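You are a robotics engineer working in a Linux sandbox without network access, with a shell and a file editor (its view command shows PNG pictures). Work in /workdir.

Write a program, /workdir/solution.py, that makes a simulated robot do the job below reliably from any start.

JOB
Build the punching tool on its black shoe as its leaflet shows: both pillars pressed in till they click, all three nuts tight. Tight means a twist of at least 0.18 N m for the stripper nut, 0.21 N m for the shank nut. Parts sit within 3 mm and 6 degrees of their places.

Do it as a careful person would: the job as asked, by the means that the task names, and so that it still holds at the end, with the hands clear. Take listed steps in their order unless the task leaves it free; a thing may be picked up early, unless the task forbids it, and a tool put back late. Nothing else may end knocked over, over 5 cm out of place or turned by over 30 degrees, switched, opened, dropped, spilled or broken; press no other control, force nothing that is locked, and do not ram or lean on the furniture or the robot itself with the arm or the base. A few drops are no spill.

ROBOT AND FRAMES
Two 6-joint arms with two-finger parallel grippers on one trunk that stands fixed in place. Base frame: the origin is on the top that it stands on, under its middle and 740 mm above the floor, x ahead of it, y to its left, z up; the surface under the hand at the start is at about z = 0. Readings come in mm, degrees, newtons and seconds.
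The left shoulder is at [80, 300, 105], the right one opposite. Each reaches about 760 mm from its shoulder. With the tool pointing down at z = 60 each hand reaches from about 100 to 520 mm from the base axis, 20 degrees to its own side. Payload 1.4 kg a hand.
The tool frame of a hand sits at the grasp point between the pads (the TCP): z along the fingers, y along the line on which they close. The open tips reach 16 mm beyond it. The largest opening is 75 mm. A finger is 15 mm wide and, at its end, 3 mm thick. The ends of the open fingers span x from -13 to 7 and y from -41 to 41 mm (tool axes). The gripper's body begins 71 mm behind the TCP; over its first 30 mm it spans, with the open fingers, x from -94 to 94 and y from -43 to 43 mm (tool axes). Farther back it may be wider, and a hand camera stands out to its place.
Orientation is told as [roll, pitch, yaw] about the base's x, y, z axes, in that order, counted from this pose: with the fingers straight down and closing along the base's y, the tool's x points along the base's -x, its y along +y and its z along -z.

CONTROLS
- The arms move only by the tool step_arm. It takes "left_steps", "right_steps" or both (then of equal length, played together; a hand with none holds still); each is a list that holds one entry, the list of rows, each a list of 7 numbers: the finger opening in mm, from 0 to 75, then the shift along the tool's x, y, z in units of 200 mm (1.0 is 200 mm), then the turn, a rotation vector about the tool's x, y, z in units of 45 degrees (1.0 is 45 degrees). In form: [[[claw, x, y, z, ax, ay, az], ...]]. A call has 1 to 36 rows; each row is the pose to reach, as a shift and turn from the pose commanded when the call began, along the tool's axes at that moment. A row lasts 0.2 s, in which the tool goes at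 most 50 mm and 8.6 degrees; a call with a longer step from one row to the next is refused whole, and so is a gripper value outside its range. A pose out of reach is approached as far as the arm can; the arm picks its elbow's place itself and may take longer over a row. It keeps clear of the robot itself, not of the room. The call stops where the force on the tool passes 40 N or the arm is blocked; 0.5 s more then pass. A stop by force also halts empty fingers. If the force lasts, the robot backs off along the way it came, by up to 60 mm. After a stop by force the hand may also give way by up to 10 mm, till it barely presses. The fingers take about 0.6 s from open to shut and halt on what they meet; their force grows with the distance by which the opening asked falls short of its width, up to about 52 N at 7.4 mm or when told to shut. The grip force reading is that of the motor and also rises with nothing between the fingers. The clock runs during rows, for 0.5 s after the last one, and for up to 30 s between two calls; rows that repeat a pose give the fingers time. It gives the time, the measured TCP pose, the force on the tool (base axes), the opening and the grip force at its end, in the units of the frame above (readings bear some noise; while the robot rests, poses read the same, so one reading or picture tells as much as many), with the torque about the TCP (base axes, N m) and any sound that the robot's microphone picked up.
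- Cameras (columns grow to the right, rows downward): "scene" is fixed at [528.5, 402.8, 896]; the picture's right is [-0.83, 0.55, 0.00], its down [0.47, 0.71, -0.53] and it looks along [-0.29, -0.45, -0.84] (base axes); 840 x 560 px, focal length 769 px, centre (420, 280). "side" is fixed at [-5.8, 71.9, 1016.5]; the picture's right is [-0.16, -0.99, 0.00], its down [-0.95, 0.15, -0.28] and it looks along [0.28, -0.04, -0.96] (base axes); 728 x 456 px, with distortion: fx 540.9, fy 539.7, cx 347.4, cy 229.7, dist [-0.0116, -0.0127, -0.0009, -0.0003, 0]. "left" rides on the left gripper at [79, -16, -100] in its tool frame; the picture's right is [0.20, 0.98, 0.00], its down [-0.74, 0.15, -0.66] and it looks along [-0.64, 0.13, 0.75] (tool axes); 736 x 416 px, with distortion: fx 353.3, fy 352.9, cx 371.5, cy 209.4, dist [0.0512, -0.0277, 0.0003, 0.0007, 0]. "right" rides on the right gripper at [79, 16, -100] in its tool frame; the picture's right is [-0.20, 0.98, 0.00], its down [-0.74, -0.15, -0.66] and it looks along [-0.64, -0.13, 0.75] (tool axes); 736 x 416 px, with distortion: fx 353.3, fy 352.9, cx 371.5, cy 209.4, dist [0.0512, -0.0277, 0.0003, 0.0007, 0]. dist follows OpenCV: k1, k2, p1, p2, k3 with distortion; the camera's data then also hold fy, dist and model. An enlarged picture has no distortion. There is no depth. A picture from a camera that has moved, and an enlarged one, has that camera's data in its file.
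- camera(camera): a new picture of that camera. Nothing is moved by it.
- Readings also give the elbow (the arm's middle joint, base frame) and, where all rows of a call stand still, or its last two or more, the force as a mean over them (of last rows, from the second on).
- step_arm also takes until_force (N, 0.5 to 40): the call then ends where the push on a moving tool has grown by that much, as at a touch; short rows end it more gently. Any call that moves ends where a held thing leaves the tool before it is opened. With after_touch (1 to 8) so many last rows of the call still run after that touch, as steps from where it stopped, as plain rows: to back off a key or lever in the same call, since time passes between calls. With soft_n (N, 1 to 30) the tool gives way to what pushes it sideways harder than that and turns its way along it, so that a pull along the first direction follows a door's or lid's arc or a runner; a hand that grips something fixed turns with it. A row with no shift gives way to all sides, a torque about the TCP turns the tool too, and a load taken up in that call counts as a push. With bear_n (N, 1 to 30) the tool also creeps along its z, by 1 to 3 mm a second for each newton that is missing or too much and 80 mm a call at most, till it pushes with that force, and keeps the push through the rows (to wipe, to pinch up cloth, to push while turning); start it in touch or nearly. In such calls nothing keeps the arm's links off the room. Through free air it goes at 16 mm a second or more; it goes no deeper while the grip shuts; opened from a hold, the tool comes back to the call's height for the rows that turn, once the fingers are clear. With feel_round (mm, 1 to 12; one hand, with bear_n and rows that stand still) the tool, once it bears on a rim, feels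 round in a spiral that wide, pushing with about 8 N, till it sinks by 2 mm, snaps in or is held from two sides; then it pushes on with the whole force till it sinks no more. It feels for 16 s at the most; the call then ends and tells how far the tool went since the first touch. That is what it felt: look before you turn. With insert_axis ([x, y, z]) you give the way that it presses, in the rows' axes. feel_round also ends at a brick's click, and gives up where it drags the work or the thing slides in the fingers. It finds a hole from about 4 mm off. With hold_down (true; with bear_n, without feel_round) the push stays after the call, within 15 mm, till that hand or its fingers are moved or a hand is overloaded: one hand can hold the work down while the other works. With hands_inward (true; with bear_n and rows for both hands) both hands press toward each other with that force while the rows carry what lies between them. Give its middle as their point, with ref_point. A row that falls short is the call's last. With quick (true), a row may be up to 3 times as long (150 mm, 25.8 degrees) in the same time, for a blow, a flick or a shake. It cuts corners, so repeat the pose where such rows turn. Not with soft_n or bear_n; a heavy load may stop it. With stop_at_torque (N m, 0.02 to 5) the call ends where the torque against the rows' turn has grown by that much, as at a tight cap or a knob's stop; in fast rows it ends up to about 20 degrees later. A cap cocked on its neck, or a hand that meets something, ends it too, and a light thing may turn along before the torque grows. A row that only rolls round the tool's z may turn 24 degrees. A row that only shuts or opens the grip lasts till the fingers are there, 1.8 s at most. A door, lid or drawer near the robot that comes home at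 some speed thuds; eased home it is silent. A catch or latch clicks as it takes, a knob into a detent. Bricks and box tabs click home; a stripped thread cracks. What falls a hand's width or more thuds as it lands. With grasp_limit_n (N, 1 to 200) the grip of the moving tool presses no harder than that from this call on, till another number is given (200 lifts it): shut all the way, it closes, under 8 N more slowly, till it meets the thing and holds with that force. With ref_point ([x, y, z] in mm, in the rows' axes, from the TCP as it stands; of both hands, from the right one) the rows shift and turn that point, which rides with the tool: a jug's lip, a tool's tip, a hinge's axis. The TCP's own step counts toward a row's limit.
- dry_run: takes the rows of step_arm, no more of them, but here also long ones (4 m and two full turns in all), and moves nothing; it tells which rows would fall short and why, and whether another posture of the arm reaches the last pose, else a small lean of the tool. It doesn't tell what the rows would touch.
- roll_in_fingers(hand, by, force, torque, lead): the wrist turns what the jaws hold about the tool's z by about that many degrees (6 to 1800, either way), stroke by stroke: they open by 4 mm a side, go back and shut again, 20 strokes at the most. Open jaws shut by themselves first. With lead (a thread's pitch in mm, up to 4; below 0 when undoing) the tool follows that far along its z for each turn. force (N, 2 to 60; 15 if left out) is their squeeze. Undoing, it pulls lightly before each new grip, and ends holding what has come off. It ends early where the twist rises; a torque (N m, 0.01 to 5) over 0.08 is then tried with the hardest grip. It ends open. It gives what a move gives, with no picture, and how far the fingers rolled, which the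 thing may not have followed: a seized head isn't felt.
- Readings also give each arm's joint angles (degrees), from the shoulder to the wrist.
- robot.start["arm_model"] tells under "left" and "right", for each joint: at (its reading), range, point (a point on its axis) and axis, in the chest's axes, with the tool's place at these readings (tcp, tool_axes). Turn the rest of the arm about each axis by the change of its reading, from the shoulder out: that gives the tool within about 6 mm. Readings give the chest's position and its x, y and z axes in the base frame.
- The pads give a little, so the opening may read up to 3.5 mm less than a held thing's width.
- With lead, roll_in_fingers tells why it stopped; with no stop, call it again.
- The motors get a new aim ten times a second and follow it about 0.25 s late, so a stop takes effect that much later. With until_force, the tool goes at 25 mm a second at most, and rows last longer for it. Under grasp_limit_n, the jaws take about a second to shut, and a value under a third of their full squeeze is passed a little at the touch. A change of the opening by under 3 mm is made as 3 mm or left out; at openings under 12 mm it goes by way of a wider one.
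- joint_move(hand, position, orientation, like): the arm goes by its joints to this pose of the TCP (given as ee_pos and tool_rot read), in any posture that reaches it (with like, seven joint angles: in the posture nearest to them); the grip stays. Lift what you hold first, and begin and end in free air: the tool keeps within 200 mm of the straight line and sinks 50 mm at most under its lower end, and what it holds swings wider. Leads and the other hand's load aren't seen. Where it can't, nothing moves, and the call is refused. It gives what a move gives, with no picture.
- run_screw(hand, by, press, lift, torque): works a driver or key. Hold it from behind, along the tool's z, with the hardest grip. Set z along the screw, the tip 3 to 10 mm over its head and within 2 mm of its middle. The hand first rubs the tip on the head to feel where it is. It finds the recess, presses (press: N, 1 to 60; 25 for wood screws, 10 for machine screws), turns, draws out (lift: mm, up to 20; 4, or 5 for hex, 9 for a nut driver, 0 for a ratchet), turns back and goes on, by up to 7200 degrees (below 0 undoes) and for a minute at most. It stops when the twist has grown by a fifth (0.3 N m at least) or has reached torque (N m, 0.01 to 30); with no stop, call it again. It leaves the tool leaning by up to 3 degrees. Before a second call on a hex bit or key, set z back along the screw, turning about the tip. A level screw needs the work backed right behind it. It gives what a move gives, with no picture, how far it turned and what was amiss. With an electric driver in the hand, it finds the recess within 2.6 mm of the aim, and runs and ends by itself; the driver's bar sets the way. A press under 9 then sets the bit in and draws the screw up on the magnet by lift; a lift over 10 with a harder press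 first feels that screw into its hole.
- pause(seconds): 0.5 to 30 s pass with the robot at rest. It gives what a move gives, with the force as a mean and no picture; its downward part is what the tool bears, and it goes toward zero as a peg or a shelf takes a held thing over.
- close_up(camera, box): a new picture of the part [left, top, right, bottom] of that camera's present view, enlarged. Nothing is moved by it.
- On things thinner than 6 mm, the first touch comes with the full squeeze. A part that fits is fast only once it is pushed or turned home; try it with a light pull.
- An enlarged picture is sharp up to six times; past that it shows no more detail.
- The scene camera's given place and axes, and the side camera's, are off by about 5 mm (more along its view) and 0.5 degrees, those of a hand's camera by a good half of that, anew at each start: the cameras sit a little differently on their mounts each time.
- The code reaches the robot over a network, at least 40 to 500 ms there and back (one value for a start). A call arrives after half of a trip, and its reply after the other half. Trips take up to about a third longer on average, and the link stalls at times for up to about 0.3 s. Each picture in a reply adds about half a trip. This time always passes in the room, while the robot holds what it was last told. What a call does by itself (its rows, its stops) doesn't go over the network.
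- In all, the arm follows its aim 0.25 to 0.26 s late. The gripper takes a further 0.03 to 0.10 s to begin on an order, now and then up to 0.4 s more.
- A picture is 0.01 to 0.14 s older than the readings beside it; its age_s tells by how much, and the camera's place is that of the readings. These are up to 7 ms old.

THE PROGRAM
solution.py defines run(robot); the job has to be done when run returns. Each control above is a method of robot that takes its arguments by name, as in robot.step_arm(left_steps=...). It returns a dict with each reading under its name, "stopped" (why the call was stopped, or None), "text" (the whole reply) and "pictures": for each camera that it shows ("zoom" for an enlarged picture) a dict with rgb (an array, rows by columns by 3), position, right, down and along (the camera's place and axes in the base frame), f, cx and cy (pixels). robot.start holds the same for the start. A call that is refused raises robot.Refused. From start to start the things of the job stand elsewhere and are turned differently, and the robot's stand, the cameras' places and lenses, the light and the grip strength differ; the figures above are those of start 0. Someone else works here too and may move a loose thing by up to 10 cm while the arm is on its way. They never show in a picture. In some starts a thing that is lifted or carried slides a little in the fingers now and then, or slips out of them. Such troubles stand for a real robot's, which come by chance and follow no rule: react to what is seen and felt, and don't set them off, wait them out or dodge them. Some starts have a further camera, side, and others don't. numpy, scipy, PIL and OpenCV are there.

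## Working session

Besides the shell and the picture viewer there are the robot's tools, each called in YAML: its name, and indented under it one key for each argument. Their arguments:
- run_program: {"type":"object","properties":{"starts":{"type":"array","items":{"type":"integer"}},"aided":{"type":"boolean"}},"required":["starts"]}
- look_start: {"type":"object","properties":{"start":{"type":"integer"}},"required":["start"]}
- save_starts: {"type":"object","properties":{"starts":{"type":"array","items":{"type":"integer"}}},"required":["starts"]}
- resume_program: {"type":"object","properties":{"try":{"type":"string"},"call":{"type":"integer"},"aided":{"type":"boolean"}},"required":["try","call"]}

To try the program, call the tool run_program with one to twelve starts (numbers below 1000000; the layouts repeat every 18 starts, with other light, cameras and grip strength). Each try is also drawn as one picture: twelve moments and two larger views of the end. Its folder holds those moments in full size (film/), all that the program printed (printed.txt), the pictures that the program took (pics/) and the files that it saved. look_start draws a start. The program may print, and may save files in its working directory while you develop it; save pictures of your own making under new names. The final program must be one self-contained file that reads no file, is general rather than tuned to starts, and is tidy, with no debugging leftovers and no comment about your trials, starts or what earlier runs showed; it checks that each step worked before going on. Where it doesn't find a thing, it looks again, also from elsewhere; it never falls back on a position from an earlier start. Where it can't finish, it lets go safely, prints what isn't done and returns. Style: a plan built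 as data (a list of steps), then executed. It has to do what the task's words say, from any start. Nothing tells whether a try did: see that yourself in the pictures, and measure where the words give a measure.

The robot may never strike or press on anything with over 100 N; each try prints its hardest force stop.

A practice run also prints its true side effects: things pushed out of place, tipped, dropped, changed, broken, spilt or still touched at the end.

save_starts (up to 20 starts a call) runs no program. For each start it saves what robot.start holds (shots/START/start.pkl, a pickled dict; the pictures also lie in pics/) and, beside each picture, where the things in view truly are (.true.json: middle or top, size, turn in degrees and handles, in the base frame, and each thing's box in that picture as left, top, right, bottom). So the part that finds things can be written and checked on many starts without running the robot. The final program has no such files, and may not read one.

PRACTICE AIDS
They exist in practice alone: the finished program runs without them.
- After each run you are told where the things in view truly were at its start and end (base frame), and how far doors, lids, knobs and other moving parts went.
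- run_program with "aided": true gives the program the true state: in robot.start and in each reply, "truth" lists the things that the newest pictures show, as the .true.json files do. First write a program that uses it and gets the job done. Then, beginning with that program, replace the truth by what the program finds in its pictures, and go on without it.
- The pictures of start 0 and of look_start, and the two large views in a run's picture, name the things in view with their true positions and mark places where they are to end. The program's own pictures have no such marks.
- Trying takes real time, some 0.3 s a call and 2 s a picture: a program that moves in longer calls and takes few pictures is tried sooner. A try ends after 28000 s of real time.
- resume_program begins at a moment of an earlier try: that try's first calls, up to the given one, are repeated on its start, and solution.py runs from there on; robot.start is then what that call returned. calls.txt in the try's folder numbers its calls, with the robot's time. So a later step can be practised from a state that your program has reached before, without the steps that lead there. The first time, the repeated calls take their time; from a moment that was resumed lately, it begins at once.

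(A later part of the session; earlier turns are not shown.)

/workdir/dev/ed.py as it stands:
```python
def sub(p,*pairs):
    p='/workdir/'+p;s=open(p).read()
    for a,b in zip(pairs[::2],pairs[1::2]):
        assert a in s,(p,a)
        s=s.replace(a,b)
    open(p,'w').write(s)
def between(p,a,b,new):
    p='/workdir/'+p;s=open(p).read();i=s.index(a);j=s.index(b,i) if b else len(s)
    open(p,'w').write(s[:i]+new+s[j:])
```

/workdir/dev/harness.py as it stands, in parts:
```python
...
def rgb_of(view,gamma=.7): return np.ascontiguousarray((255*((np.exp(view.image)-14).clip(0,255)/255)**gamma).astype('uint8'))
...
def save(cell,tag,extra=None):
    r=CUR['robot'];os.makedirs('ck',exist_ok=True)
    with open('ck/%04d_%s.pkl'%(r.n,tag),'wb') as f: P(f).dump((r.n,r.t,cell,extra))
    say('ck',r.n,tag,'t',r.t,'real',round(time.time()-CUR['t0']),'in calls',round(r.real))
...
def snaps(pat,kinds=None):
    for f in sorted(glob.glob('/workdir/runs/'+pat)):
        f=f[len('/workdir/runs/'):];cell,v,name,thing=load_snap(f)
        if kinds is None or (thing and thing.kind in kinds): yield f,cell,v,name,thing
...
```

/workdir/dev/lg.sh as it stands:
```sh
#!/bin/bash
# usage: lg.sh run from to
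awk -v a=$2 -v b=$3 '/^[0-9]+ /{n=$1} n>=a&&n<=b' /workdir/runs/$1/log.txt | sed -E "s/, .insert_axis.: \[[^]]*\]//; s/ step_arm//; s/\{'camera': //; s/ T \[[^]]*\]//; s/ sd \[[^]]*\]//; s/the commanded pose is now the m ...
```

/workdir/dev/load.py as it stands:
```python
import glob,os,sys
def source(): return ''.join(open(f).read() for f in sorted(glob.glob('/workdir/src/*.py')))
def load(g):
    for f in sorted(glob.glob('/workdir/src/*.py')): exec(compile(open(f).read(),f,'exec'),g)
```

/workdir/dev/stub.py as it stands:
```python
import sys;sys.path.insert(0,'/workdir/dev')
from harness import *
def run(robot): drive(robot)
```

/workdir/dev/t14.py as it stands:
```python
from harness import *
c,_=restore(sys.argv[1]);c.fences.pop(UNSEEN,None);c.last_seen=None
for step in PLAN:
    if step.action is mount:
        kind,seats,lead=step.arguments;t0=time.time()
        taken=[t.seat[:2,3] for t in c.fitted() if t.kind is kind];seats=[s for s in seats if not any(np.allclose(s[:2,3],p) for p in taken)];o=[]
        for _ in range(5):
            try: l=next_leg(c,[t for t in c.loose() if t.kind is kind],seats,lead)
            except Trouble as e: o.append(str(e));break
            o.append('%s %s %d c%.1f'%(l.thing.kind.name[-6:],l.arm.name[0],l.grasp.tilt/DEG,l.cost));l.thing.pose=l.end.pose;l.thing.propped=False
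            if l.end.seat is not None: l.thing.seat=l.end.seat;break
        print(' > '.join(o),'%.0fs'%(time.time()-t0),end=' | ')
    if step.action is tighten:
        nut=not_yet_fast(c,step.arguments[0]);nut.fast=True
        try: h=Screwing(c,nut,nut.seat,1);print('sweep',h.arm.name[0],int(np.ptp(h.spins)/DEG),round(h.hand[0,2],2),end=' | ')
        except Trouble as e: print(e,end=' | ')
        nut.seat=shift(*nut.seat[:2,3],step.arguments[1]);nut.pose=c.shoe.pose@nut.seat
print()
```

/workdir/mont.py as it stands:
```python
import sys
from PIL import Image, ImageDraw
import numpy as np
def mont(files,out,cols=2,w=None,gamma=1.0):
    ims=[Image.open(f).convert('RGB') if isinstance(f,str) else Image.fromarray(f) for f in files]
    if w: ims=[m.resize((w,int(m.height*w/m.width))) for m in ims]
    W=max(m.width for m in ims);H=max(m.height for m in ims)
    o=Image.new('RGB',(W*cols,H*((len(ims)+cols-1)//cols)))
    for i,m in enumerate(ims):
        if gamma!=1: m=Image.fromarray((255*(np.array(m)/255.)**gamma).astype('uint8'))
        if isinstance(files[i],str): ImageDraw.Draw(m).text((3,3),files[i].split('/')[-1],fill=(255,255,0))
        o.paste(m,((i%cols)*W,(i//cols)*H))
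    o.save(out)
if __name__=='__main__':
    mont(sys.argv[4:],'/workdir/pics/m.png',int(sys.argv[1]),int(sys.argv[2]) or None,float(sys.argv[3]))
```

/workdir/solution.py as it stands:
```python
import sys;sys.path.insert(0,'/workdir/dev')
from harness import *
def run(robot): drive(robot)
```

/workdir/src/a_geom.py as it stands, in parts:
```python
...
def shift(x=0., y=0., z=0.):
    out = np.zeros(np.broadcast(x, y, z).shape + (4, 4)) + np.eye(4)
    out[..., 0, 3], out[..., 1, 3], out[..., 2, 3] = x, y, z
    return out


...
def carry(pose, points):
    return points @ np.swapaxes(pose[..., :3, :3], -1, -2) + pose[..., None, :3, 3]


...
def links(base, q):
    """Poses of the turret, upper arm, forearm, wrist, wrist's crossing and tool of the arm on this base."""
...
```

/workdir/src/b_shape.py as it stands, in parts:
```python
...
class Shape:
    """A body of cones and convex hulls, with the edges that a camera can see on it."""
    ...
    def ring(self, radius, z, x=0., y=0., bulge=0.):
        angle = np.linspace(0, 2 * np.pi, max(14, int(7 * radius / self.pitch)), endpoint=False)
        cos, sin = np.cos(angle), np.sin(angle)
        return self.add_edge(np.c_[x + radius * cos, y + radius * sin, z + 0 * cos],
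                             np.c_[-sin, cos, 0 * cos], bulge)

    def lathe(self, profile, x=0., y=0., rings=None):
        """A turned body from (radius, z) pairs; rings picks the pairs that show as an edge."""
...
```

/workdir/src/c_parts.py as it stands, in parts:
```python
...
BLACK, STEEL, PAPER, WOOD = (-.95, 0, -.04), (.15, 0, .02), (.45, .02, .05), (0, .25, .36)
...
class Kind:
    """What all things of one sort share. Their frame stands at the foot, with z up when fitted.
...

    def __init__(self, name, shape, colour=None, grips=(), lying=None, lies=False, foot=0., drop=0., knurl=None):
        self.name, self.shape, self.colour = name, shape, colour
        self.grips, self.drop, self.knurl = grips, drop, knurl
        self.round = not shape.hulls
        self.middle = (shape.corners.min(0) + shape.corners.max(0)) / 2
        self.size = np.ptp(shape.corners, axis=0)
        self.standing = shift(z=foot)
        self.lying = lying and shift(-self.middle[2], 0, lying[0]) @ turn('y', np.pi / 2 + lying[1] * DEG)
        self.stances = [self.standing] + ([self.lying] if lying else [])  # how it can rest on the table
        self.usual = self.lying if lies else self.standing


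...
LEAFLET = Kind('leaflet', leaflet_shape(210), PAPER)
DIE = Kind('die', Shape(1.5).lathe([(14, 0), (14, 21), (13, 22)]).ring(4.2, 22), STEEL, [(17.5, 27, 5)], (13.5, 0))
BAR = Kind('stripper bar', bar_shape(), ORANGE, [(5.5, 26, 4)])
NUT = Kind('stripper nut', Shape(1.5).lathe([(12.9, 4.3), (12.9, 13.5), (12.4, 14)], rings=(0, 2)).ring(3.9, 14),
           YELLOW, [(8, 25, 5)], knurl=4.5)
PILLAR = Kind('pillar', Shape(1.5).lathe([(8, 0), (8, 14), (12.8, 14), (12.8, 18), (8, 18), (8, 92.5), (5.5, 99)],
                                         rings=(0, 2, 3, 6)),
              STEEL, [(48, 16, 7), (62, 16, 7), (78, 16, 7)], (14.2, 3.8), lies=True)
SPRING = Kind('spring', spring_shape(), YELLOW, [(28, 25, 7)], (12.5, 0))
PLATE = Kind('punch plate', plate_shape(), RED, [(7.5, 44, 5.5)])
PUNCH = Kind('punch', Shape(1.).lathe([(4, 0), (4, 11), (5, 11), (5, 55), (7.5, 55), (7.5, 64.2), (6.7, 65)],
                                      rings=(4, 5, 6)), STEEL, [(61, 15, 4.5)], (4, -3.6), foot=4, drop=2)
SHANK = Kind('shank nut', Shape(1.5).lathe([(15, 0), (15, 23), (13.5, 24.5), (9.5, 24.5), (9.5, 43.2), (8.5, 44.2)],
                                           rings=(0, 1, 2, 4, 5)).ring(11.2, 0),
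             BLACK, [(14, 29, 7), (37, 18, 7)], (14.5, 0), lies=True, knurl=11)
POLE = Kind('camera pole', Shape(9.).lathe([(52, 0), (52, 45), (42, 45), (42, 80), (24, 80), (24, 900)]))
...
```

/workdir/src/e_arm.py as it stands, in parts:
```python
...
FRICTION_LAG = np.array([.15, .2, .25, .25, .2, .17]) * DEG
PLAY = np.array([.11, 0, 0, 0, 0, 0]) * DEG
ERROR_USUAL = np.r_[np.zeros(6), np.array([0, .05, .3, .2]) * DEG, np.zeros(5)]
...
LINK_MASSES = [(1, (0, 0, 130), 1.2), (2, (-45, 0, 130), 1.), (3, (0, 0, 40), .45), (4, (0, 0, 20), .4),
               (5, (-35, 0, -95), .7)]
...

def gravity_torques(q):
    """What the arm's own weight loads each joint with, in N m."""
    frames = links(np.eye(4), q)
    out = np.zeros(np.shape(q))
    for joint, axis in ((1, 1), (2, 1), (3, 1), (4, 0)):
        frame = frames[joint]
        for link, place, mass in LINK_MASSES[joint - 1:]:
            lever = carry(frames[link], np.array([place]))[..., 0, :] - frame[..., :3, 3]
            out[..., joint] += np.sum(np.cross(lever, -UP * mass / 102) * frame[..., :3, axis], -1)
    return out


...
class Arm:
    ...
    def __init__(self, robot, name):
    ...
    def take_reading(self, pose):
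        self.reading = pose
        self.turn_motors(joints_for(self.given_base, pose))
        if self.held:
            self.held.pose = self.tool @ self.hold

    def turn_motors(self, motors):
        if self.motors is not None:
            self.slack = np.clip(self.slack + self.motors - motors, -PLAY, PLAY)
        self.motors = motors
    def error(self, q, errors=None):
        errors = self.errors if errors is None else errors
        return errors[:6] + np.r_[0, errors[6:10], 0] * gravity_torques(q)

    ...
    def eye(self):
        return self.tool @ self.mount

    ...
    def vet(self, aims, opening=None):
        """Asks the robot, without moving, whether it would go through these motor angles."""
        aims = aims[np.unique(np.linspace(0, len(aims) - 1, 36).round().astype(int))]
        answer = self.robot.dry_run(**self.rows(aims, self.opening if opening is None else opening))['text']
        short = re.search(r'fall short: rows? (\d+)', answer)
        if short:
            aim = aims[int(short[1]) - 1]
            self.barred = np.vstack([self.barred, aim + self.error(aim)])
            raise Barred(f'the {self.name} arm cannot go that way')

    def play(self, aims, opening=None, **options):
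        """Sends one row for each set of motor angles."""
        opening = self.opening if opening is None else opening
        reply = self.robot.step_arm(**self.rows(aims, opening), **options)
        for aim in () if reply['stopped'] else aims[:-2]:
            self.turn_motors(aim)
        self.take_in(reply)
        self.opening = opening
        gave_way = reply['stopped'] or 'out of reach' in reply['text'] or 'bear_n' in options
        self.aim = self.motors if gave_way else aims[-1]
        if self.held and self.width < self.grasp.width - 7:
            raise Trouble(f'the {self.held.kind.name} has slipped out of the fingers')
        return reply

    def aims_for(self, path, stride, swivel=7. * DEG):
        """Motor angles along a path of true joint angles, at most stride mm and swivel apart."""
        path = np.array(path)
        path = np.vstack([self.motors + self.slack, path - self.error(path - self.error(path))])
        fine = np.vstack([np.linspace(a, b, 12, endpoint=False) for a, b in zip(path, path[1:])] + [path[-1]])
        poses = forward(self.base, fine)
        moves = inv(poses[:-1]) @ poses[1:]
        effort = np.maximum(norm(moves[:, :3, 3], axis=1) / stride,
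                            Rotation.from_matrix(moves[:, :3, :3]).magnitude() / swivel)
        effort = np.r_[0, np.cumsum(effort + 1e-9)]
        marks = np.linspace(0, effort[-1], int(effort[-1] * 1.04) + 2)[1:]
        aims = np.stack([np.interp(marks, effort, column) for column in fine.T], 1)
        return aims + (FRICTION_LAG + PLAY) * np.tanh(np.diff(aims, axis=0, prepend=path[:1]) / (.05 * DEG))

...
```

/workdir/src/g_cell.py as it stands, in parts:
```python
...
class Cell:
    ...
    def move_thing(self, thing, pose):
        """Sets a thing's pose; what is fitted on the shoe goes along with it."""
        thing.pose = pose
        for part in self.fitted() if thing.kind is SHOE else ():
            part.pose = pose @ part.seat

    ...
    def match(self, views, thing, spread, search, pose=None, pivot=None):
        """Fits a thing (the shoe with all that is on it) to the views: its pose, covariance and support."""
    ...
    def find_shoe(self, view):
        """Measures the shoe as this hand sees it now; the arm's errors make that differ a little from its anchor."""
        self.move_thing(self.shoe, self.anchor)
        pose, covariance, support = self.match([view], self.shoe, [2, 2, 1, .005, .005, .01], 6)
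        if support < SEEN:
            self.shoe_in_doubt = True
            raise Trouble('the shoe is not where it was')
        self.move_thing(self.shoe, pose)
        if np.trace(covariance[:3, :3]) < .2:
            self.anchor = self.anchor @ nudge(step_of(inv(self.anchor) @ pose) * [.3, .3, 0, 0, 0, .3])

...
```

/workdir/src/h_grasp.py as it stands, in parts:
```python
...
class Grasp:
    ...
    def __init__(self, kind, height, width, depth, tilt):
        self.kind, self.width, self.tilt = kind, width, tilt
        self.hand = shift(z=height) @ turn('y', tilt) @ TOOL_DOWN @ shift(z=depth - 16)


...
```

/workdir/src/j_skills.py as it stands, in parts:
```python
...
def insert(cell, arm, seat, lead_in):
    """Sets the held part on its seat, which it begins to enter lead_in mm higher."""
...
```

```bash
cd /workdir; grep -h "no clear posture" runs/02*/log.txt | head -3 | cut -c1-330; cat > /tmp/e.py <<'EOF'
from ed import *
sub('src/e_arm.py',
'''def gravity_torques(q):
    """What the arm's own weight loads each joint with, in N m."""
    frames = links(np.eye(4), q)
    out = np.zeros(np.shape(q))
    for joint, axis in ((1, 1), (2, 1), (3, 1), (4, 0)):
        frame = frames[joint]
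        for link, place, mass in LINK_MASSES[joint - 1:]:
            lever''',
'''def gravity_torques(q, masses=LINK_MASSES):
    """What these masses (link, place on it, kg) load each joint with, in N m."""
    frames = links(np.eye(4), q)
    out = np.zeros(np.shape(q))
    for joint, axis in ((1, 1), (2, 1), (3, 1), (4, 0)):
        frame = frames[joint]
        for link, place, mass in (entry for entry in masses if entry[0] >= joint):
            lever''',
'''PLAY = np''','''STIFFNESS = np.array([80, 80, 80, 40, 10, 10])  # N m a radian
PLAY = np''',
'''        return aims + (FRICTION_LAG''','''        if self.held:
            middle = carry(self.hold, self.held.kind.middle[None])[0]
            droop = gravity_torques(aims, [(5, middle, self.held.kind.mass)]) / STIFFNESS
        else:
            droop = 0.
        return aims - droop + (FRICTION_LAG''',
'''        if short:
            aim = aims[int(short[1]) - 1]
            self.barred = np.vstack([self.barred, aim + self.error(aim)])
''','''        if short:
            barred = aims[[int(short[1]) - 1] + [-1] * ('no clear posture' in answer)]
            self.barred = np.vstack([self.barred, barred + self.error(barred)])
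''')
sub('src/c_parts.py',
'''    def __init__(self, name, shape, colour=None, grips=(), lying=None, lies=False, foot=0., drop=0., knurl=None):
        self.name, self.shape, self.colour = name, shape, colour
''','''    def __init__(self, name, shape, colour=None, mass=0., grips=(), lying=None, lies=False, foot=0., drop=0., knurl=0.):
        self.name, self.shape, self.colour, self.mass = name, shape, colour, mass
''',
'''DIE = Kind('die', Shape(1.5).lathe([(14, 0), (14, 21), (13, 22)]).ring(4.2, 22), STEEL, [(17.5, 27, 5)], (13.5, 0))''',
'''DIE = Kind('die', Shape(1.5).lathe([(14, 0), (14, 21), (13, 22)]).ring(4.2, 22),
           STEEL, .09, [(17.5, 27, 5)], (13.5, 0))''',
'ORANGE, [(5.5','ORANGE, .17, [(5.5',
'YELLOW, [(8, 25','YELLOW, .04, [(8, 25',
'STEEL, [(48,','STEEL, .17, [(48,',
'YELLOW, [(28,','YELLOW, .04, [(28,',
'RED, [(7.5','RED, .22, [(7.5',
'STEEL, [(61,','STEEL, .04, [(61,',
'BLACK, [(14, 29','BLACK, .12, [(14, 29')
sub('src/h_grasp.py',
'''        self.hand = shift(z=height)''','''        height = max(height, 1.5 + depth * np.cos(tilt) + 6 * abs(np.sin(tilt)))
        self.hand = shift(z=height)''')
sub('src/g_cell.py',
'''        self.move_thing(self.shoe, self.anchor)
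        pose, covariance, support = self.match([view], self.shoe, [2, 2, 1, .005, .005, .01], 6)
''','''        self.move_thing(self.shoe, self.anchor)
        pose = self.anchor
        for search in (6, 0):
            pose, covariance, support = self.match([view], self.shoe, [4, 4, 4, .02, .02, .02], search, pose)
''')
EOF
cd dev; PYTHONPATH=. python /tmp/e.py; cd ..; ls runs/029_start37/ck runs/027_start19/ck; export OMP_NUM_THREADS=1; python dev/t14.py '029_start37/ck/*s02.pkl'
```

```text
342 VET right hand would fall short: row 16, 17 (row 16: the arm would meet the robot's body; short by 10.0 mm and 3.0 degrees; no clear posture reaches the last pose from here; it does with the tool turned by [-4.0, -14.0, 2.0] degrees about the base axes)
343 VET right hand would fall short: row 19 (row 19: the arm would meet the robot's body; short by 11.0 mm and 4.0 degrees; no clear posture reaches the last pose from here; it does with the tool turned by [-4.0, -14.0, 2.0] degrees about the base axes)
344 VET right hand would fall short: row 16, 17 (row 16: the arm would meet the robot's body; short by 8.0 mm and 2.0 degrees; no clear posture reaches the last pose from here; it does with the tool turned by [-4.0, -14.0, 0.0] degrees about the base axes)
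runs/027_start19/ck:
0038_s01.pkl
0042_trouble.pkl
0103_s02.pkl
0120_s03.pkl
0123_trouble.pkl
0130_trouble.pkl
0139_trouble.pkl
0152_trouble.pkl
0160_trouble.pkl

runs/029_start37/ck:
0099_trouble.pkl
0218_s01.pkl
0314_s02.pkl
0339_s03.pkl
0350_trouble.pkl
0352_trouble.pkl
0354_trouble.pkl
0356_trouble.pkl
0358_trouble.pkl
die l 0 c5.0 0s | er bar r 7 c4.5 0s | er nut r 14 c1.9 1s | sweep l 240 0.0 | er nut r 14 c2.1 0s | sweep l 240 0.0 | pillar r 67 c7.8 1s | pillar l 67 c10.3 4s | spring l 22 c2.7 1s | spring l 29 c3.1 0s |  plate r -7 c3.5 0s | punch l 22 c3.8 0s | nk nut l 55 c8.7 6s | sweep l 230 0.17 | 
```

```bash
cd /workdir; cp dev/stub.py solution.py
```

```text
(no output)
```

run_program:
  starts: [37,42]

```text
start 37: the program ran to its end; ended at 302 s after 235 calls; force stops 0; side effects: none; picture: runs/030_start37/film.png
truly, at the start (base frame, mm): die shoe middle [295.0, -7.0, 28.0], turned -164.0 degrees; die spring middle [159.0, 119.0, 22.0], turned 37.0 degrees; die spring middle [143.0, 15.0, 22.0], turned 134.0 degrees; round die middle [382.0, 171.0, 11.0], turned 156.0 degrees; stripper bar middle [-10.0, -200.0, 5.0], turned 168.0 degrees; punch plate middle [262.0, -430.0, 13.0], turned -9.0 degrees; round punch middle [300.0, 145.0, 37.0], turned -90.0 degrees; guide pillar middle [343.0, 178.0, 11.0], turned 162.0 degrees; stripper nut middle [334.0, -258.0, 7.0], turned 46.0 degrees; guide pillar middle [136.0, -80.0, 11.0], turned -148.0 degrees; stripper nut middle [185.0, -158.0, 7.0], turned 145.0 degrees; shank nut middle [289.0, -159.0, 15.0], turned -136.0 degrees; round stone middle [284.0, 322.0, 10.0], turned -90.0 degrees; hexagon stone middle [286.0, 378.0, 9.0], turned -76.0 degrees; small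 round stone middle [232.0, 350.0, 9.0], turned -90.0 degrees; hexagon stone middle [178.0, 320.0, 9.0], turned -50.0 degrees
truly, at the end (base frame, mm): die shoe middle [295.0, -7.0, 28.0], turned -164.0 degrees; die spring middle [159.0, 119.0, 22.0], turned 37.0 degrees; die spring middle [143.0, 15.0, 22.0], turned 134.0 degrees; round die middle [295.0, -8.0, 21.0], turned 7.0 degrees; stripper bar middle [-10.0, -200.0, 5.0], turned 168.0 degrees; punch plate middle [262.0, -430.0, 13.0], turned -9.0 degrees; round punch middle [300.0, 145.0, 37.0], turned -90.0 degrees; guide pillar middle [343.0, 178.0, 11.0], turned 162.0 degrees; stripper nut middle [334.0, -258.0, 7.0], turned 46.0 degrees; guide pillar middle [136.0, -80.0, 11.0], turned -148.0 degrees; stripper nut middle [185.0, -158.0, 7.0], turned 145.0 degrees; shank nut middle [289.0, -159.0, 15.0], turned -136.0 degrees; small round stone middle [232.0, 350.0, 9.0], turned -90.0 degrees; hexagon stone middle [178.0, 320.0, 9.0], turned -50.0 degrees; hexagon stone middle [286.0, 378.0, 9.0], turned -76.0 degrees; round stone middle [284.0, 322.0, 10.0], turned -90.0 degrees
! 3 225 there is no way to bring the stripper bar to its seat mount/next_leg/next_leg/first_leg
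! 3 227 there is no way to bring the stripper bar to its seat mount/next_leg/next_leg/first_leg
! 3 229 there is no way to bring the stripper bar to its seat mount/next_leg/next_leg/first_leg
! 3 231 there is no way to bring the stripper bar to its seat mount/next_leg/next_leg/first_leg
! 3 233 there is no way to bring the stripper bar to its seat mount/next_leg/next_leg/first_leg
GAVE UP at 3 lay the stripper bar on the studs

start 42: the program ran to its end; ended at 991 s after 623 calls; force stops 0; side effects: none; picture: runs/030_start42/film.png
truly, at the start (base frame, mm): die shoe middle [273.0, -194.0, 28.0], turned -89.0 degrees; die spring middle [307.0, 8.0, 22.0], turned -6.0 degrees; die spring middle [118.0, -154.0, 22.0], turned -71.0 degrees; round die middle [204.0, -64.0, 11.0], turned -74.0 degrees; stripper bar middle [402.0, -411.0, 5.0], turned -124.0 degrees; punch plate middle [179.0, -359.0, 13.0], turned -85.0 degrees; round punch middle [350.0, 45.0, 37.0], turned -90.0 degrees; guide pillar middle [404.0, -130.0, 11.0], turned -18.0 degrees; stripper nut middle [309.0, -392.0, 7.0], turned 7.0 degrees; guide pillar middle [396.0, 93.0, 11.0], turned 87.0 degrees; stripper nut middle [251.0, -58.0, 7.0], turned 171.0 degrees; shank nut middle [249.0, -425.0, 15.0], turned 25.0 degrees; hexagon stone middle [336.0, 278.0, 9.0], turned -76.0 degrees; round stone middle [334.0, 222.0, 10.0], turned -90.0 degrees; small round stone middle [282.0, 250.0, 9.0], turned -90.0 degrees; square stone middle [230.0, 280.0, 9.0], turned -70.0 degrees
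truly, at the end (base frame, mm): die shoe middle [273.0, -194.0, 28.0], turned -89.0 degrees; die spring middle [307.0, 8.0, 22.0], turned -6.0 degrees; die spring middle [244.0, -198.0, 66.0], turned 43.0 degrees; round die middle [272.0, -194.0, 21.0], turned -57.0 degrees; stripper bar middle [273.0, -195.0, 39.0], turned -89.0 degrees; punch plate middle [179.0, -359.0, 13.0], turned -85.0 degrees; round punch middle [350.0, 45.0, 37.0], turned -90.0 degrees; guide pillar middle [404.0, -130.0, 11.0], turned -18.0 degrees; stripper nut middle [303.0, -193.0, 51.0], turned 77.0 degrees; guide pillar middle [396.0, 93.0, 11.0], turned 87.0 degrees; stripper nut middle [279.0, -228.0, 27.0], turned -49.0 degrees; shank nut middle [249.0, -425.0, 15.0], turned 25.0 degrees; square stone middle [230.0, 280.0, 9.0], turned -70.0 degrees; small round stone middle [282.0, 250.0, 9.0], turned -90.0 degrees; hexagon stone middle [228.0, 220.0, 9.0], turned -50.0 degrees; hexagon stone middle [336.0, 278.0, 9.0], turned -76.0 degrees
! 7 453 the right arm was stopped on its way (None) tighten/attempt/screw_down/go_in
! 7 521 the stripper nut does not get tight tighten/attempt/screw_down
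! 7 555 the stripper nut does not get tight tighten/attempt/screw_down
! 7 587 the stripper nut does not get tight tighten/attempt/screw_down
! 7 619 the stripper nut does not get tight tighten/attempt/screw_down
GAVE UP at 7 tighten the second stripper nut
```

```bash
cd /workdir; grep -nE "^(STEP|LEG|LOOK|SEAT|>>|G\[)|VET" runs/030_start42/log.txt | cut -c1-220 | sed -n 1,90p
```

```text
1:STEP 0 find the shoe
57:STEP 1 find the parts
259:LOOK shank nut [ 257.5 -422.5   14.5] [ 0.77 -0.7   0.16] True False
263:LOOK stripper bar [ 412.5 -405.     5. ] [-0.13 -2.38  0.06] True False
267:LOOK stripper nut [ 317.5  -387.5     9.15] [ 0.54 -1.75 -0.2 ] True False
271:LOOK punch plate [ 187.7  -355.03   13.  ] [-0.7  -1.53  0.48] True False
275:LOOK spring [ 125. -150.   22.] [-1.25  0.37 -0.19] True False
279:LOOK pillar [ 409.9  -127.47   10.92] [2.18 2.72 0.24] True False
283:LOOK die [210. -60.  11.] [-0.57  1.41  0.37] True False
287:LOOK stripper nut [260.   -55.     9.15] [-5.24  1.25 -0.49] True False
292:LOOK spring [310.  15.  22.] [-0.66 -0.22  0.01] True False
296:LOOK rack [353.72  50.34  17.  ] [ 0.53  0.86 -0.22] True False
300:LOOK punch [353.72  50.34  36.5 ] [-1.14 -0.85 -0.16] True False
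304:LOOK pillar [400.    97.39  10.92] [0.97 2.17 0.06] True False
306:G[4 1 8] leafl[3 1 0] leafl[12 -1  0] plate[-1 -1  0] rack[1 1 0] punch[-1 -1  0] bar[ 1 -2  0] nut[ 0 -2  0] nut[-1  0  0] sprin[0 2 0] sprin[-1  2  0] shank[ 0 -2  0]a0 pilla[ 2 -1  0]a0 pilla[2 1 0]a0 die[1 2 0]
307:STEP 2 set the die into the shoe
308:LEG die right tilt 0 cost 3.9 seat 0s
313:LOOK die [209.43 -58.59  11.37] [-0.17 -0.68 -0.1 ] True False
339:SEAT die True True
341:STEP 3 lay the stripper bar on the studs
342:LEG stripper bar right tilt 0 cost 3.0 seat 0s
346:LOOK stripper bar [ 412.37 -407.38    5.06] [-1.6  -0.5  -0.21] True False
372:SEAT stripper bar True True
374:STEP 4 put on the first stripper nut
375:LEG stripper nut right tilt 15 cost 1.9 seat 1s
379:LOOK stripper nut [ 318.04 -389.25    8.95] [-1.18 -0.12  0.11] True False
405:SEAT stripper nut True True
407:STEP 5 tighten the first stripper nut
463:STEP 6 put on the second stripper nut
464:LEG stripper nut right tilt 15 cost 2.0 seat 0s
468:LOOK stripper nut [254.76 -53.75   8.66] [1.89 0.92 0.12] True False
495:SEAT stripper nut False True
499:SEAT stripper nut False True
503:SEAT stripper nut False True
507:SEAT stripper nut False True
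579:LOOK stripper nut [ 132.5  -130.      9.15] [0. 0. 0.] False False
583:LOOK stripper nut [ 132.5  -130.      9.15] [ -7.71 -18.82   0.04] True False
584:LEG stripper nut right tilt 15 cost 2.7 seat 0s
588:LOOK stripper nut [ 124.79 -148.82    9.19] [0. 0. 0.] False False
592:LOOK stripper nut [ 124.79 -148.82    9.19] [-0.49 -1.77  0.04] True False
593:LEG stripper nut right tilt 15 cost 2.8 seat 0s
597:LOOK stripper nut [ 124.3  -150.6     9.23] [-0.33 -0.38 -0.07] True False
600:LOOK spring [ 123.75 -149.63   21.81] [-0.47 -0.53 -0.15] True False
626:SEAT stripper nut True True
628:STEP 7 tighten the second stripper nut
635:>> ! 7 453 the right arm was stopped on its way (None) tighten/attempt/screw_down/go_in
701:>> ! 7 521 the stripper nut does not get tight tighten/attempt/screw_down
732:>> ! 7 555 the stripper nut does not get tight tighten/attempt/screw_down
762:>> ! 7 587 the stripper nut does not get tight tighten/attempt/screw_down
792:>> ! 7 619 the stripper nut does not get tight tighten/attempt/screw_down
793:>> GAVE UP at 7 tighten the second stripper nut
```

```bash
cd /workdir; grep -nE "^(STEP|LEG|LOOK|SEAT|>>|G\[)|VET" runs/030_start37/log.txt | cut -c1-260 | tail -32
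```

```text
92:STEP 1 find the parts
281:LOOK punch plate [ 257.03 -437.56   13.  ] [-1.41 -0.61  0.53] True False
285:LOOK stripper nut [ 330.   -262.5     9.15] [-2.55 -0.45 -0.31] True False
290:LOOK stripper bar [ -17.5 -202.5    5. ] [ 0.49 -1.31  0.28] True False
295:LOOK shank nut [ 285.  -162.5   14.5] [ 0.34  0.05 -0.33] True False
299:LOOK stripper nut [ 180.   -160.      9.15] [ 1.29 -0.07 -0.34] True False
303:LOOK pillar [132.59 -82.44  10.92] [-2.13  0.23 -0.14] True False
308:LOOK spring [140.  15.  22.] [-1.65 -3.83 -0.22] True False
312:LOOK spring [155.  117.5  22. ] [ 0.42 -0.86  0.15] True False
316:LOOK rack [296.94 144.96  17.  ] [-2.19  0.79  0.63] True False
320:LOOK punch [296.94 144.96  36.5 ] [ 1.76 -2.14  0.14] True False
324:LOOK die [380. 170.  11.] [0.42 0.18 0.23] True False
328:LOOK pillar [339.97 177.4   10.92] [1.43 0.31 0.11] True False
330:G[-3 -5  3] leafl[0 0 0] leafl[12  0  0] plate[-5 -5  1] rack[-1  4  1] punch[3 1 0] bar[-5  1  0] nut[-1  2  0] nut[-5 -2  0] sprin[0 2 0] sprin[-1  0  0] shank[-1  0  0]a0 pilla[2 3 0]a88 pilla[-3  2  0]a0 die[2 2 0]
331:STEP 2 set the die into the shoe
332:LEG die left tilt 0 cost 4.3 seat 0s
336:LOOK die [380.42 170.18  11.23] [-1.35 -0.15  0.34] True False
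339:LOOK pillar [341.4  177.7   11.03] [-0.77  0.01  0.09] True False
365:SEAT die True True
367:STEP 3 lay the stripper bar on the studs
368:LEG stripper bar right tilt 7 cost 4.7 seat 0s
370:223 VET right hand would fall short: row 16, 17 (row 16: the arm would meet the robot's body; short by 9.0 mm and 3.0 degrees; no clear posture reaches the last pose from here; it does with the tool turned by [-4.0, -14.0, 2.0] degrees about the base axes)
371:LEG stripper bar right tilt 0 cost 5.1 seat 0s
372:224 VET right hand would fall short: row 16, 17 (row 16: the arm would meet the robot's body; short by 11.0 mm and 3.0 degrees; no clear posture reaches the last pose from here; it does with the tool turned by [-8.0, -29.0, 0.0] degrees about the base axes
373:LEG stripper bar right tilt 15 cost 5.9 seat 0s
374:225 VET right hand would fall short: row 17, 18 (row 17: the arm would meet the robot's body; short by 14.0 mm and 4.0 degrees; no clear posture reaches the last pose from here; it does with the tool turned by [-8.0, -28.0, 8.0] degrees about the base axes
375:>> ! 3 225 there is no way to bring the stripper bar to its seat mount/next_leg/next_leg/first_leg
378:>> ! 3 227 there is no way to bring the stripper bar to its seat mount/next_leg/next_leg/first_leg
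381:>> ! 3 229 there is no way to bring the stripper bar to its seat mount/next_leg/next_leg/first_leg
384:>> ! 3 231 there is no way to bring the stripper bar to its seat mount/next_leg/next_leg/first_leg
387:>> ! 3 233 there is no way to bring the stripper bar to its seat mount/next_leg/next_leg/first_leg
388:>> GAVE UP at 3 lay the stripper bar on the studs
```

```bash
cd /workdir; ls runs/030_start42/snaps | sed -n '/^03[2-9]/p' | tr '\n' ' '; dev/lg.sh 030_start42 318 362 210
```

```text
0322_scan.pkl 0325_scan.pkl 0328_scan.pkl 0331_scan.pkl 0334_scan.pkl 0339_scan.pkl 0342_scan.pkl 0345_scan.pkl 0348_scan.pkl 0351_scan.pkl 0354_scan.pkl 0357_scan.pkl 0360_scan.pkl 0365_scan.pkl 0368_scan.pkl 0371_scan.pkl 0374_scan.pkl 0377_scan.pkl 0382_scan.pkl 0385_scan.pkl 0388_scan.pkl 0391_scan.pkl 0394_scan.pkl 0397_scan.pkl 318 left t 440.9 rows 10  [178.2, 157.7, 230.4] [-31.8, 9.5, 44.4] F [0.1, 1.5, 0.0] w 74.9 0.1  
319 close_up 'left', 'box': [0, 0, 736, 416]}
321 left t 442.8 rows 4  [127.8, 105.2, 177.6] [-9.8, 18.3, 54.3] F [1.8, 1.2, 2.8] w 74.9 0.0  
322 close_up 'left', 'box': [0, 0, 736, 416]}
324 left t 446.1 rows 11  [268.4, 213.8, 185.0] [10.5, 53.2, 127.1] F [-0.3, -2.6, -1.6] w 74.9 0.0  
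325 close_up 'left', 'box': [0, 0, 736, 416]}
327 left t 450.6 rows 17  [253.2, 145.6, 221.9] [-25.5, -2.7, 17.1] F [-1.6, -0.6, -0.8] w 74.9 0.0  
328 close_up 'left', 'box': [0, 0, 736, 416]}
330 left t 453.5 rows 9  [273.3, 267.3, 146.5] [-21.3, -1.6, 73.3] F [0.5, 0.4, 1.6] w 74.9 0.1  
331 close_up 'left', 'box': [0, 0, 736, 416]}
333 left t 456.7 rows 10  [284.0, 75.7, 205.3] [15.5, 49.6, 89.8] F [-4.1, 1.4, -1.9] w 74.9 0.0  
334 close_up 'left', 'box': [0, 0, 736, 416]}
336 left t 461.4 rows 18  [215.6, 353.1, 221.7] [-2.5, -40.3, 23.7] F [-1.1, 1.9, 1.6] w 74.9 0.0  
338 right t 467.4 rows 24  [311.2, -376.0, 163.4] [30.0, 45.9, 136.7] F [-1.3, -1.6, -1.5] w 34.6 0.0  
339 close_up 'right', 'box': [0, 0, 736, 416]}
341 right t 470.1 rows 7  [258.0, -274.3, 170.9] [-6.2, 16.0, 124.8] F [1.3, -0.4, 1.8] w 34.6 0.1  
342 close_up 'right', 'box': [0, 0, 736, 416]}
344 right t 472.8 rows 8  [258.7, -254.9, 190.4] [1.9, 54.4, 156.0] F [2.3, -1.5, 0.1] w 34.6 0.0  
345 close_up 'right', 'box': [0, 0, 736, 416]}
347 right t 475.5 rows 8  [235.4, -112.8, 210.8] [-16.5, 9.8, 163.5] F [-2.7, -1.0, -3.5] w 34.6 0.1  
348 close_up 'right', 'box': [0, 0, 736, 416]}
350 right t 479.3 rows 13  [255.9, -443.2, 160.2] [28.4, 44.0, 114.8] F [-1.3, 0.9, -1.3] w 34.6 0.1  
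351 close_up 'right', 'box': [0, 0, 736, 416]}
353 right t 486.3 rows 29  [73.6, -133.9, 172.9] [17.9, 28.0, -41.0] F [-2.2, 1.1, -1.3] w 34.6 0.0  
354 close_up 'right', 'box': [0, 0, 736, 416]}
356 right t 489.7 rows 11  [329.7, -265.0, 164.5] [20.5, 45.0, -109.2] F [0.2, 2.5, -2.7] w 34.6 0.1  
357 close_up 'right', 'box': [0, 0, 736, 416]}
359 right t 491.8 rows 5  [215.3, -160.6, 164.1] [-2.5, 35.0, -101.6] F [1.4, -1.8, 1.1] w 34.6 0.0  
360 close_up 'right', 'box': [0, 0, 736, 416]}
362 right t 499.3 rows 17  [202.4, -360.6, 212.4] [-3.3, -36.7, -18.6] F [1.5, 2.0, -2.4] w 34.6 0.0  
```

```bash
cd /workdir; sed -n 463,510p runs/030_start42/log.txt | sed -E "s/, .insert_axis.: \[[^]]*\]//; s/ step_arm//; s/\{'camera': //; s/ T \[[^]]*\]//; s/the commanded pose is now the measured one//" | cut -c1-220; ls runs/030_start42/snaps | sed -n '/^02[6-9]/p' | tr '\n' ' '; cat dev/t19.py
```

```text
STEP 6 put on the second stripper nut
LEG stripper nut right tilt 15 cost 2.0 seat 0s
273 right t 396.1 rows 5  [248.4, -61.5, 71.3] [2.8, 17.7, 152.9] F [-0.4, -2.6, -0.3] w 44.7 0.1  
274 close_up 'right', 'box': [238, 56, 491, 199]}
   settle 0.88
LOOK stripper nut [254.76 -53.75   8.66] [1.89 0.92 0.12] True False
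276 right t 398.4 rows 6  [258.0, -65.6, 21.2] [3.1, 17.4, 153.0] F [-0.1, 1.5, 0.9] w 44.7 0.1  
277 right t 399.5 rows 1 {'grasp_limit_n': 200} [258.4, -65.6, 21.1] [3.2, 17.6, 152.8] F [0.3, 0.1, 1.0] w 24.7 56.1  
279 right t 400.9 rows 3  [257.4, -67.7, 61.8] [3.6, 17.6, 153.3] F [-0.2, 1.2, -1.2] w 24.7 56.1  
280 close_up 'right', 'box': [250, 120, 469, 244]}
   fit [-0.28  2.34  0.38] [0.07 0.01 0.06] sd [0.32 0.13 0.43] sup [(0.96, 76)]
   fit [-0.64  2.25  0.84] [ 0.06 -0.39  0.06] sd [0.45 0.14 0.58] sup [(0.96, 76)]
282 right t 403.2 rows 5  [249.7, -202.5, 90.3] [3.5, 17.3, 139.6] F [-0.1, 1.3, 0.1] w 24.7 56.0  
284 close_up 'right', 'box': [91, 0, 586, 279]}
   fit [-0.38  2.29  0.45] [ 0.03 -0.01  0.03] sd [0.36 0.15 0.48] sup [(0.89, 77)]
   fit [-1.07  2.16  1.34] [ 0.05 -0.96  0.05] sd [0.5  0.17 0.68] sup [(0.87, 76)]
   fit [ 0.6  -0.35  0.19] [ 0.44  0.12 -0.22] sd [0.07 0.09 0.26] sup [(0.98, 122), (0.82, 131), (0.5, 116), (0.92, 13)]
   fit [ 0.01  0.01 -0.01] [ 0.02  0.04 -0.  ] sd [0.07 0.09 0.26] sup [(0.97, 122), (0.82, 131), (0.5, 116), (0.92, 13)]
286 right t 405.1 rows 2  [250.7, -203.8, 84.4] [3.5, 17.3, 139.3] F [-0.2, -1.0, 0.9] w 24.7 55.9  
287 close_up 'right', 'box': [82, 0, 592, 288]}
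   fit [-0.33  2.33  0.41] [ 0.05 -0.02  0.05] sd [0.36 0.14 0.47] sup [(0.86, 77)]
   fit [-0.45  2.15  0.74] [ 0.02 -4.47  0.02] sd [0.54 0.2  0.75] sup [(0.79, 82)]
   fit [ 0.48 -0.2   0.3 ] [ 0.48  0.08 -0.13] sd [0.07 0.1  0.25] sup [(0.96, 122), (0.83, 122), (0.5, 117), (0.96, 9)]
   fit [ 0.    0.02 -0.04] [ 0.02  0.01 -0.01] sd [0.07 0.1  0.25] sup [(0.96, 122), (0.83, 122), (0.49, 117), (0.95, 9)]
289 right t 407.0 rows 2  [250.0, -203.0, 79.3] [3.5, 17.3, 139.7] F [0.6, -1.4, 1.0] w 24.7 55.9  
290 right t 409.2 rows 8 {'bear_n': 4, 'grasp_limit_n': 200} [250.7, -203.8, 74.7] [3.3, 17.5, 139.5] F [0.1, 0.8, 5.5] w 24.7 56.1  
291 right t 411.1 rows 6 {'bear_n': 6, 'grasp_limit_n': 14} [253.0, -204.1, 72.9] [2.7, 18.5, 139.6] F [-1.6, -0.6, 6.9] w 24.7 15.1  
292 right t 412.2 rows 1  [252.5, -203.3, 69.2] [2.9, 18.0, 139.4] F [0.5, 0.0, 2.6] w 34.6 0.1  
293 joint_move right t 413.1 rows 0  [252.3, -203.3, 69.5] [2.9, 18.1, 139.5] F [0.2, 0.0, 0.3] w 34.6 0.1  
295 right t 415.2 rows 6  [246.3, -197.9, 117.9] [3.0, 18.2, 139.7] F [0.6, -0.6, -1.2] w 34.6 0.0  
296 close_up 'right', 'box': [122, 0, 563, 249]}
   doubts []
SEAT stripper nut False True
298 right t 418.2 rows 7  [238.6, -210.8, 113.8] [-35.7, 4.1, 126.0] F [-0.7, 0.7, 1.6] w 34.6 0.0  
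299 close_up 'right', 'box': [294, 0, 646, 199]}
   doubts []
SEAT stripper nut False True
301 right t 420.8 rows 6  [306.9, -236.8, 138.1] [-7.0, -11.9, 117.6] F [-2.7, 0.7, -3.2] w 34.6 0.1  
302 close_up 'right', 'box': [284, 0, 625, 192]}
   doubts []
SEAT stripper nut False True
304 right t 423.2 rows 5  [191.0, -192.4, 148.7] [-13.2, 2.0, 94.8] F [1.3, -0.7, -0.6] w 34.6 0.0  
305 close_up 'right', 'box': [106, 0, 402, 167]}
   doubts []
SEAT stripper nut False True
307 right t 427.2 rows 12  [306.0, -104.7, 230.1] [3.9, 38.2, 167.6] F [-0.5, -2.4, -2.3] w 34.6 0.1  
308 close_up 'right', 'box': [0, 0, 736, 416]}
310 right t 429.2 rows 4  [248.1, -131.3, 223.0] [-13.5, 17.0, 155.6] F [1.3, -0.6, -1.8] w 34.6 0.1  
0274_look_at.pkl 0280_take.pkl 0284_insert.pkl 0287_insert.pkl 0296_check_seat.pkl 0299_check_seat.pkl import sys;sys.path.insert(0,'/workdir/dev')
from harness import *
ims=[]
for pat in sys.argv[1:]:
    for f,cell,v,name,thing in snaps(pat):
        im=rgb_of(v);cv2.putText(im,f.split('/')[-1],(5,20),0,.6,(255,0,0),2);p='/tmp/s%d.png'%len(ims);Image.fromarray(im).save(p);ims.append(p)
mont(ims,'/workdir/pics/m.png',2 if len(ims)<7 else 3,700 if len(ims)<7 else 520)
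```

```bash
cd /workdir; export OMP_NUM_THREADS=1; python - <<'EOF'
import sys;sys.path.insert(0,'/workdir/dev')
from harness import *
ims=['runs/030_start42/fits/0280.jpg','runs/030_start42/fits/0287.jpg']
for n in (296,299):
  for f,cell,v,name,thing in snaps('030_start42/snaps/0%d*'%n):
    p='/tmp/s%d.png'%n;Image.fromarray(rgb_of(v)).save(p);ims.append(p)
import subprocess
subprocess.run(['python','mont.py','2','760','1']+ims)
EOF
```

```text
(no output)
```

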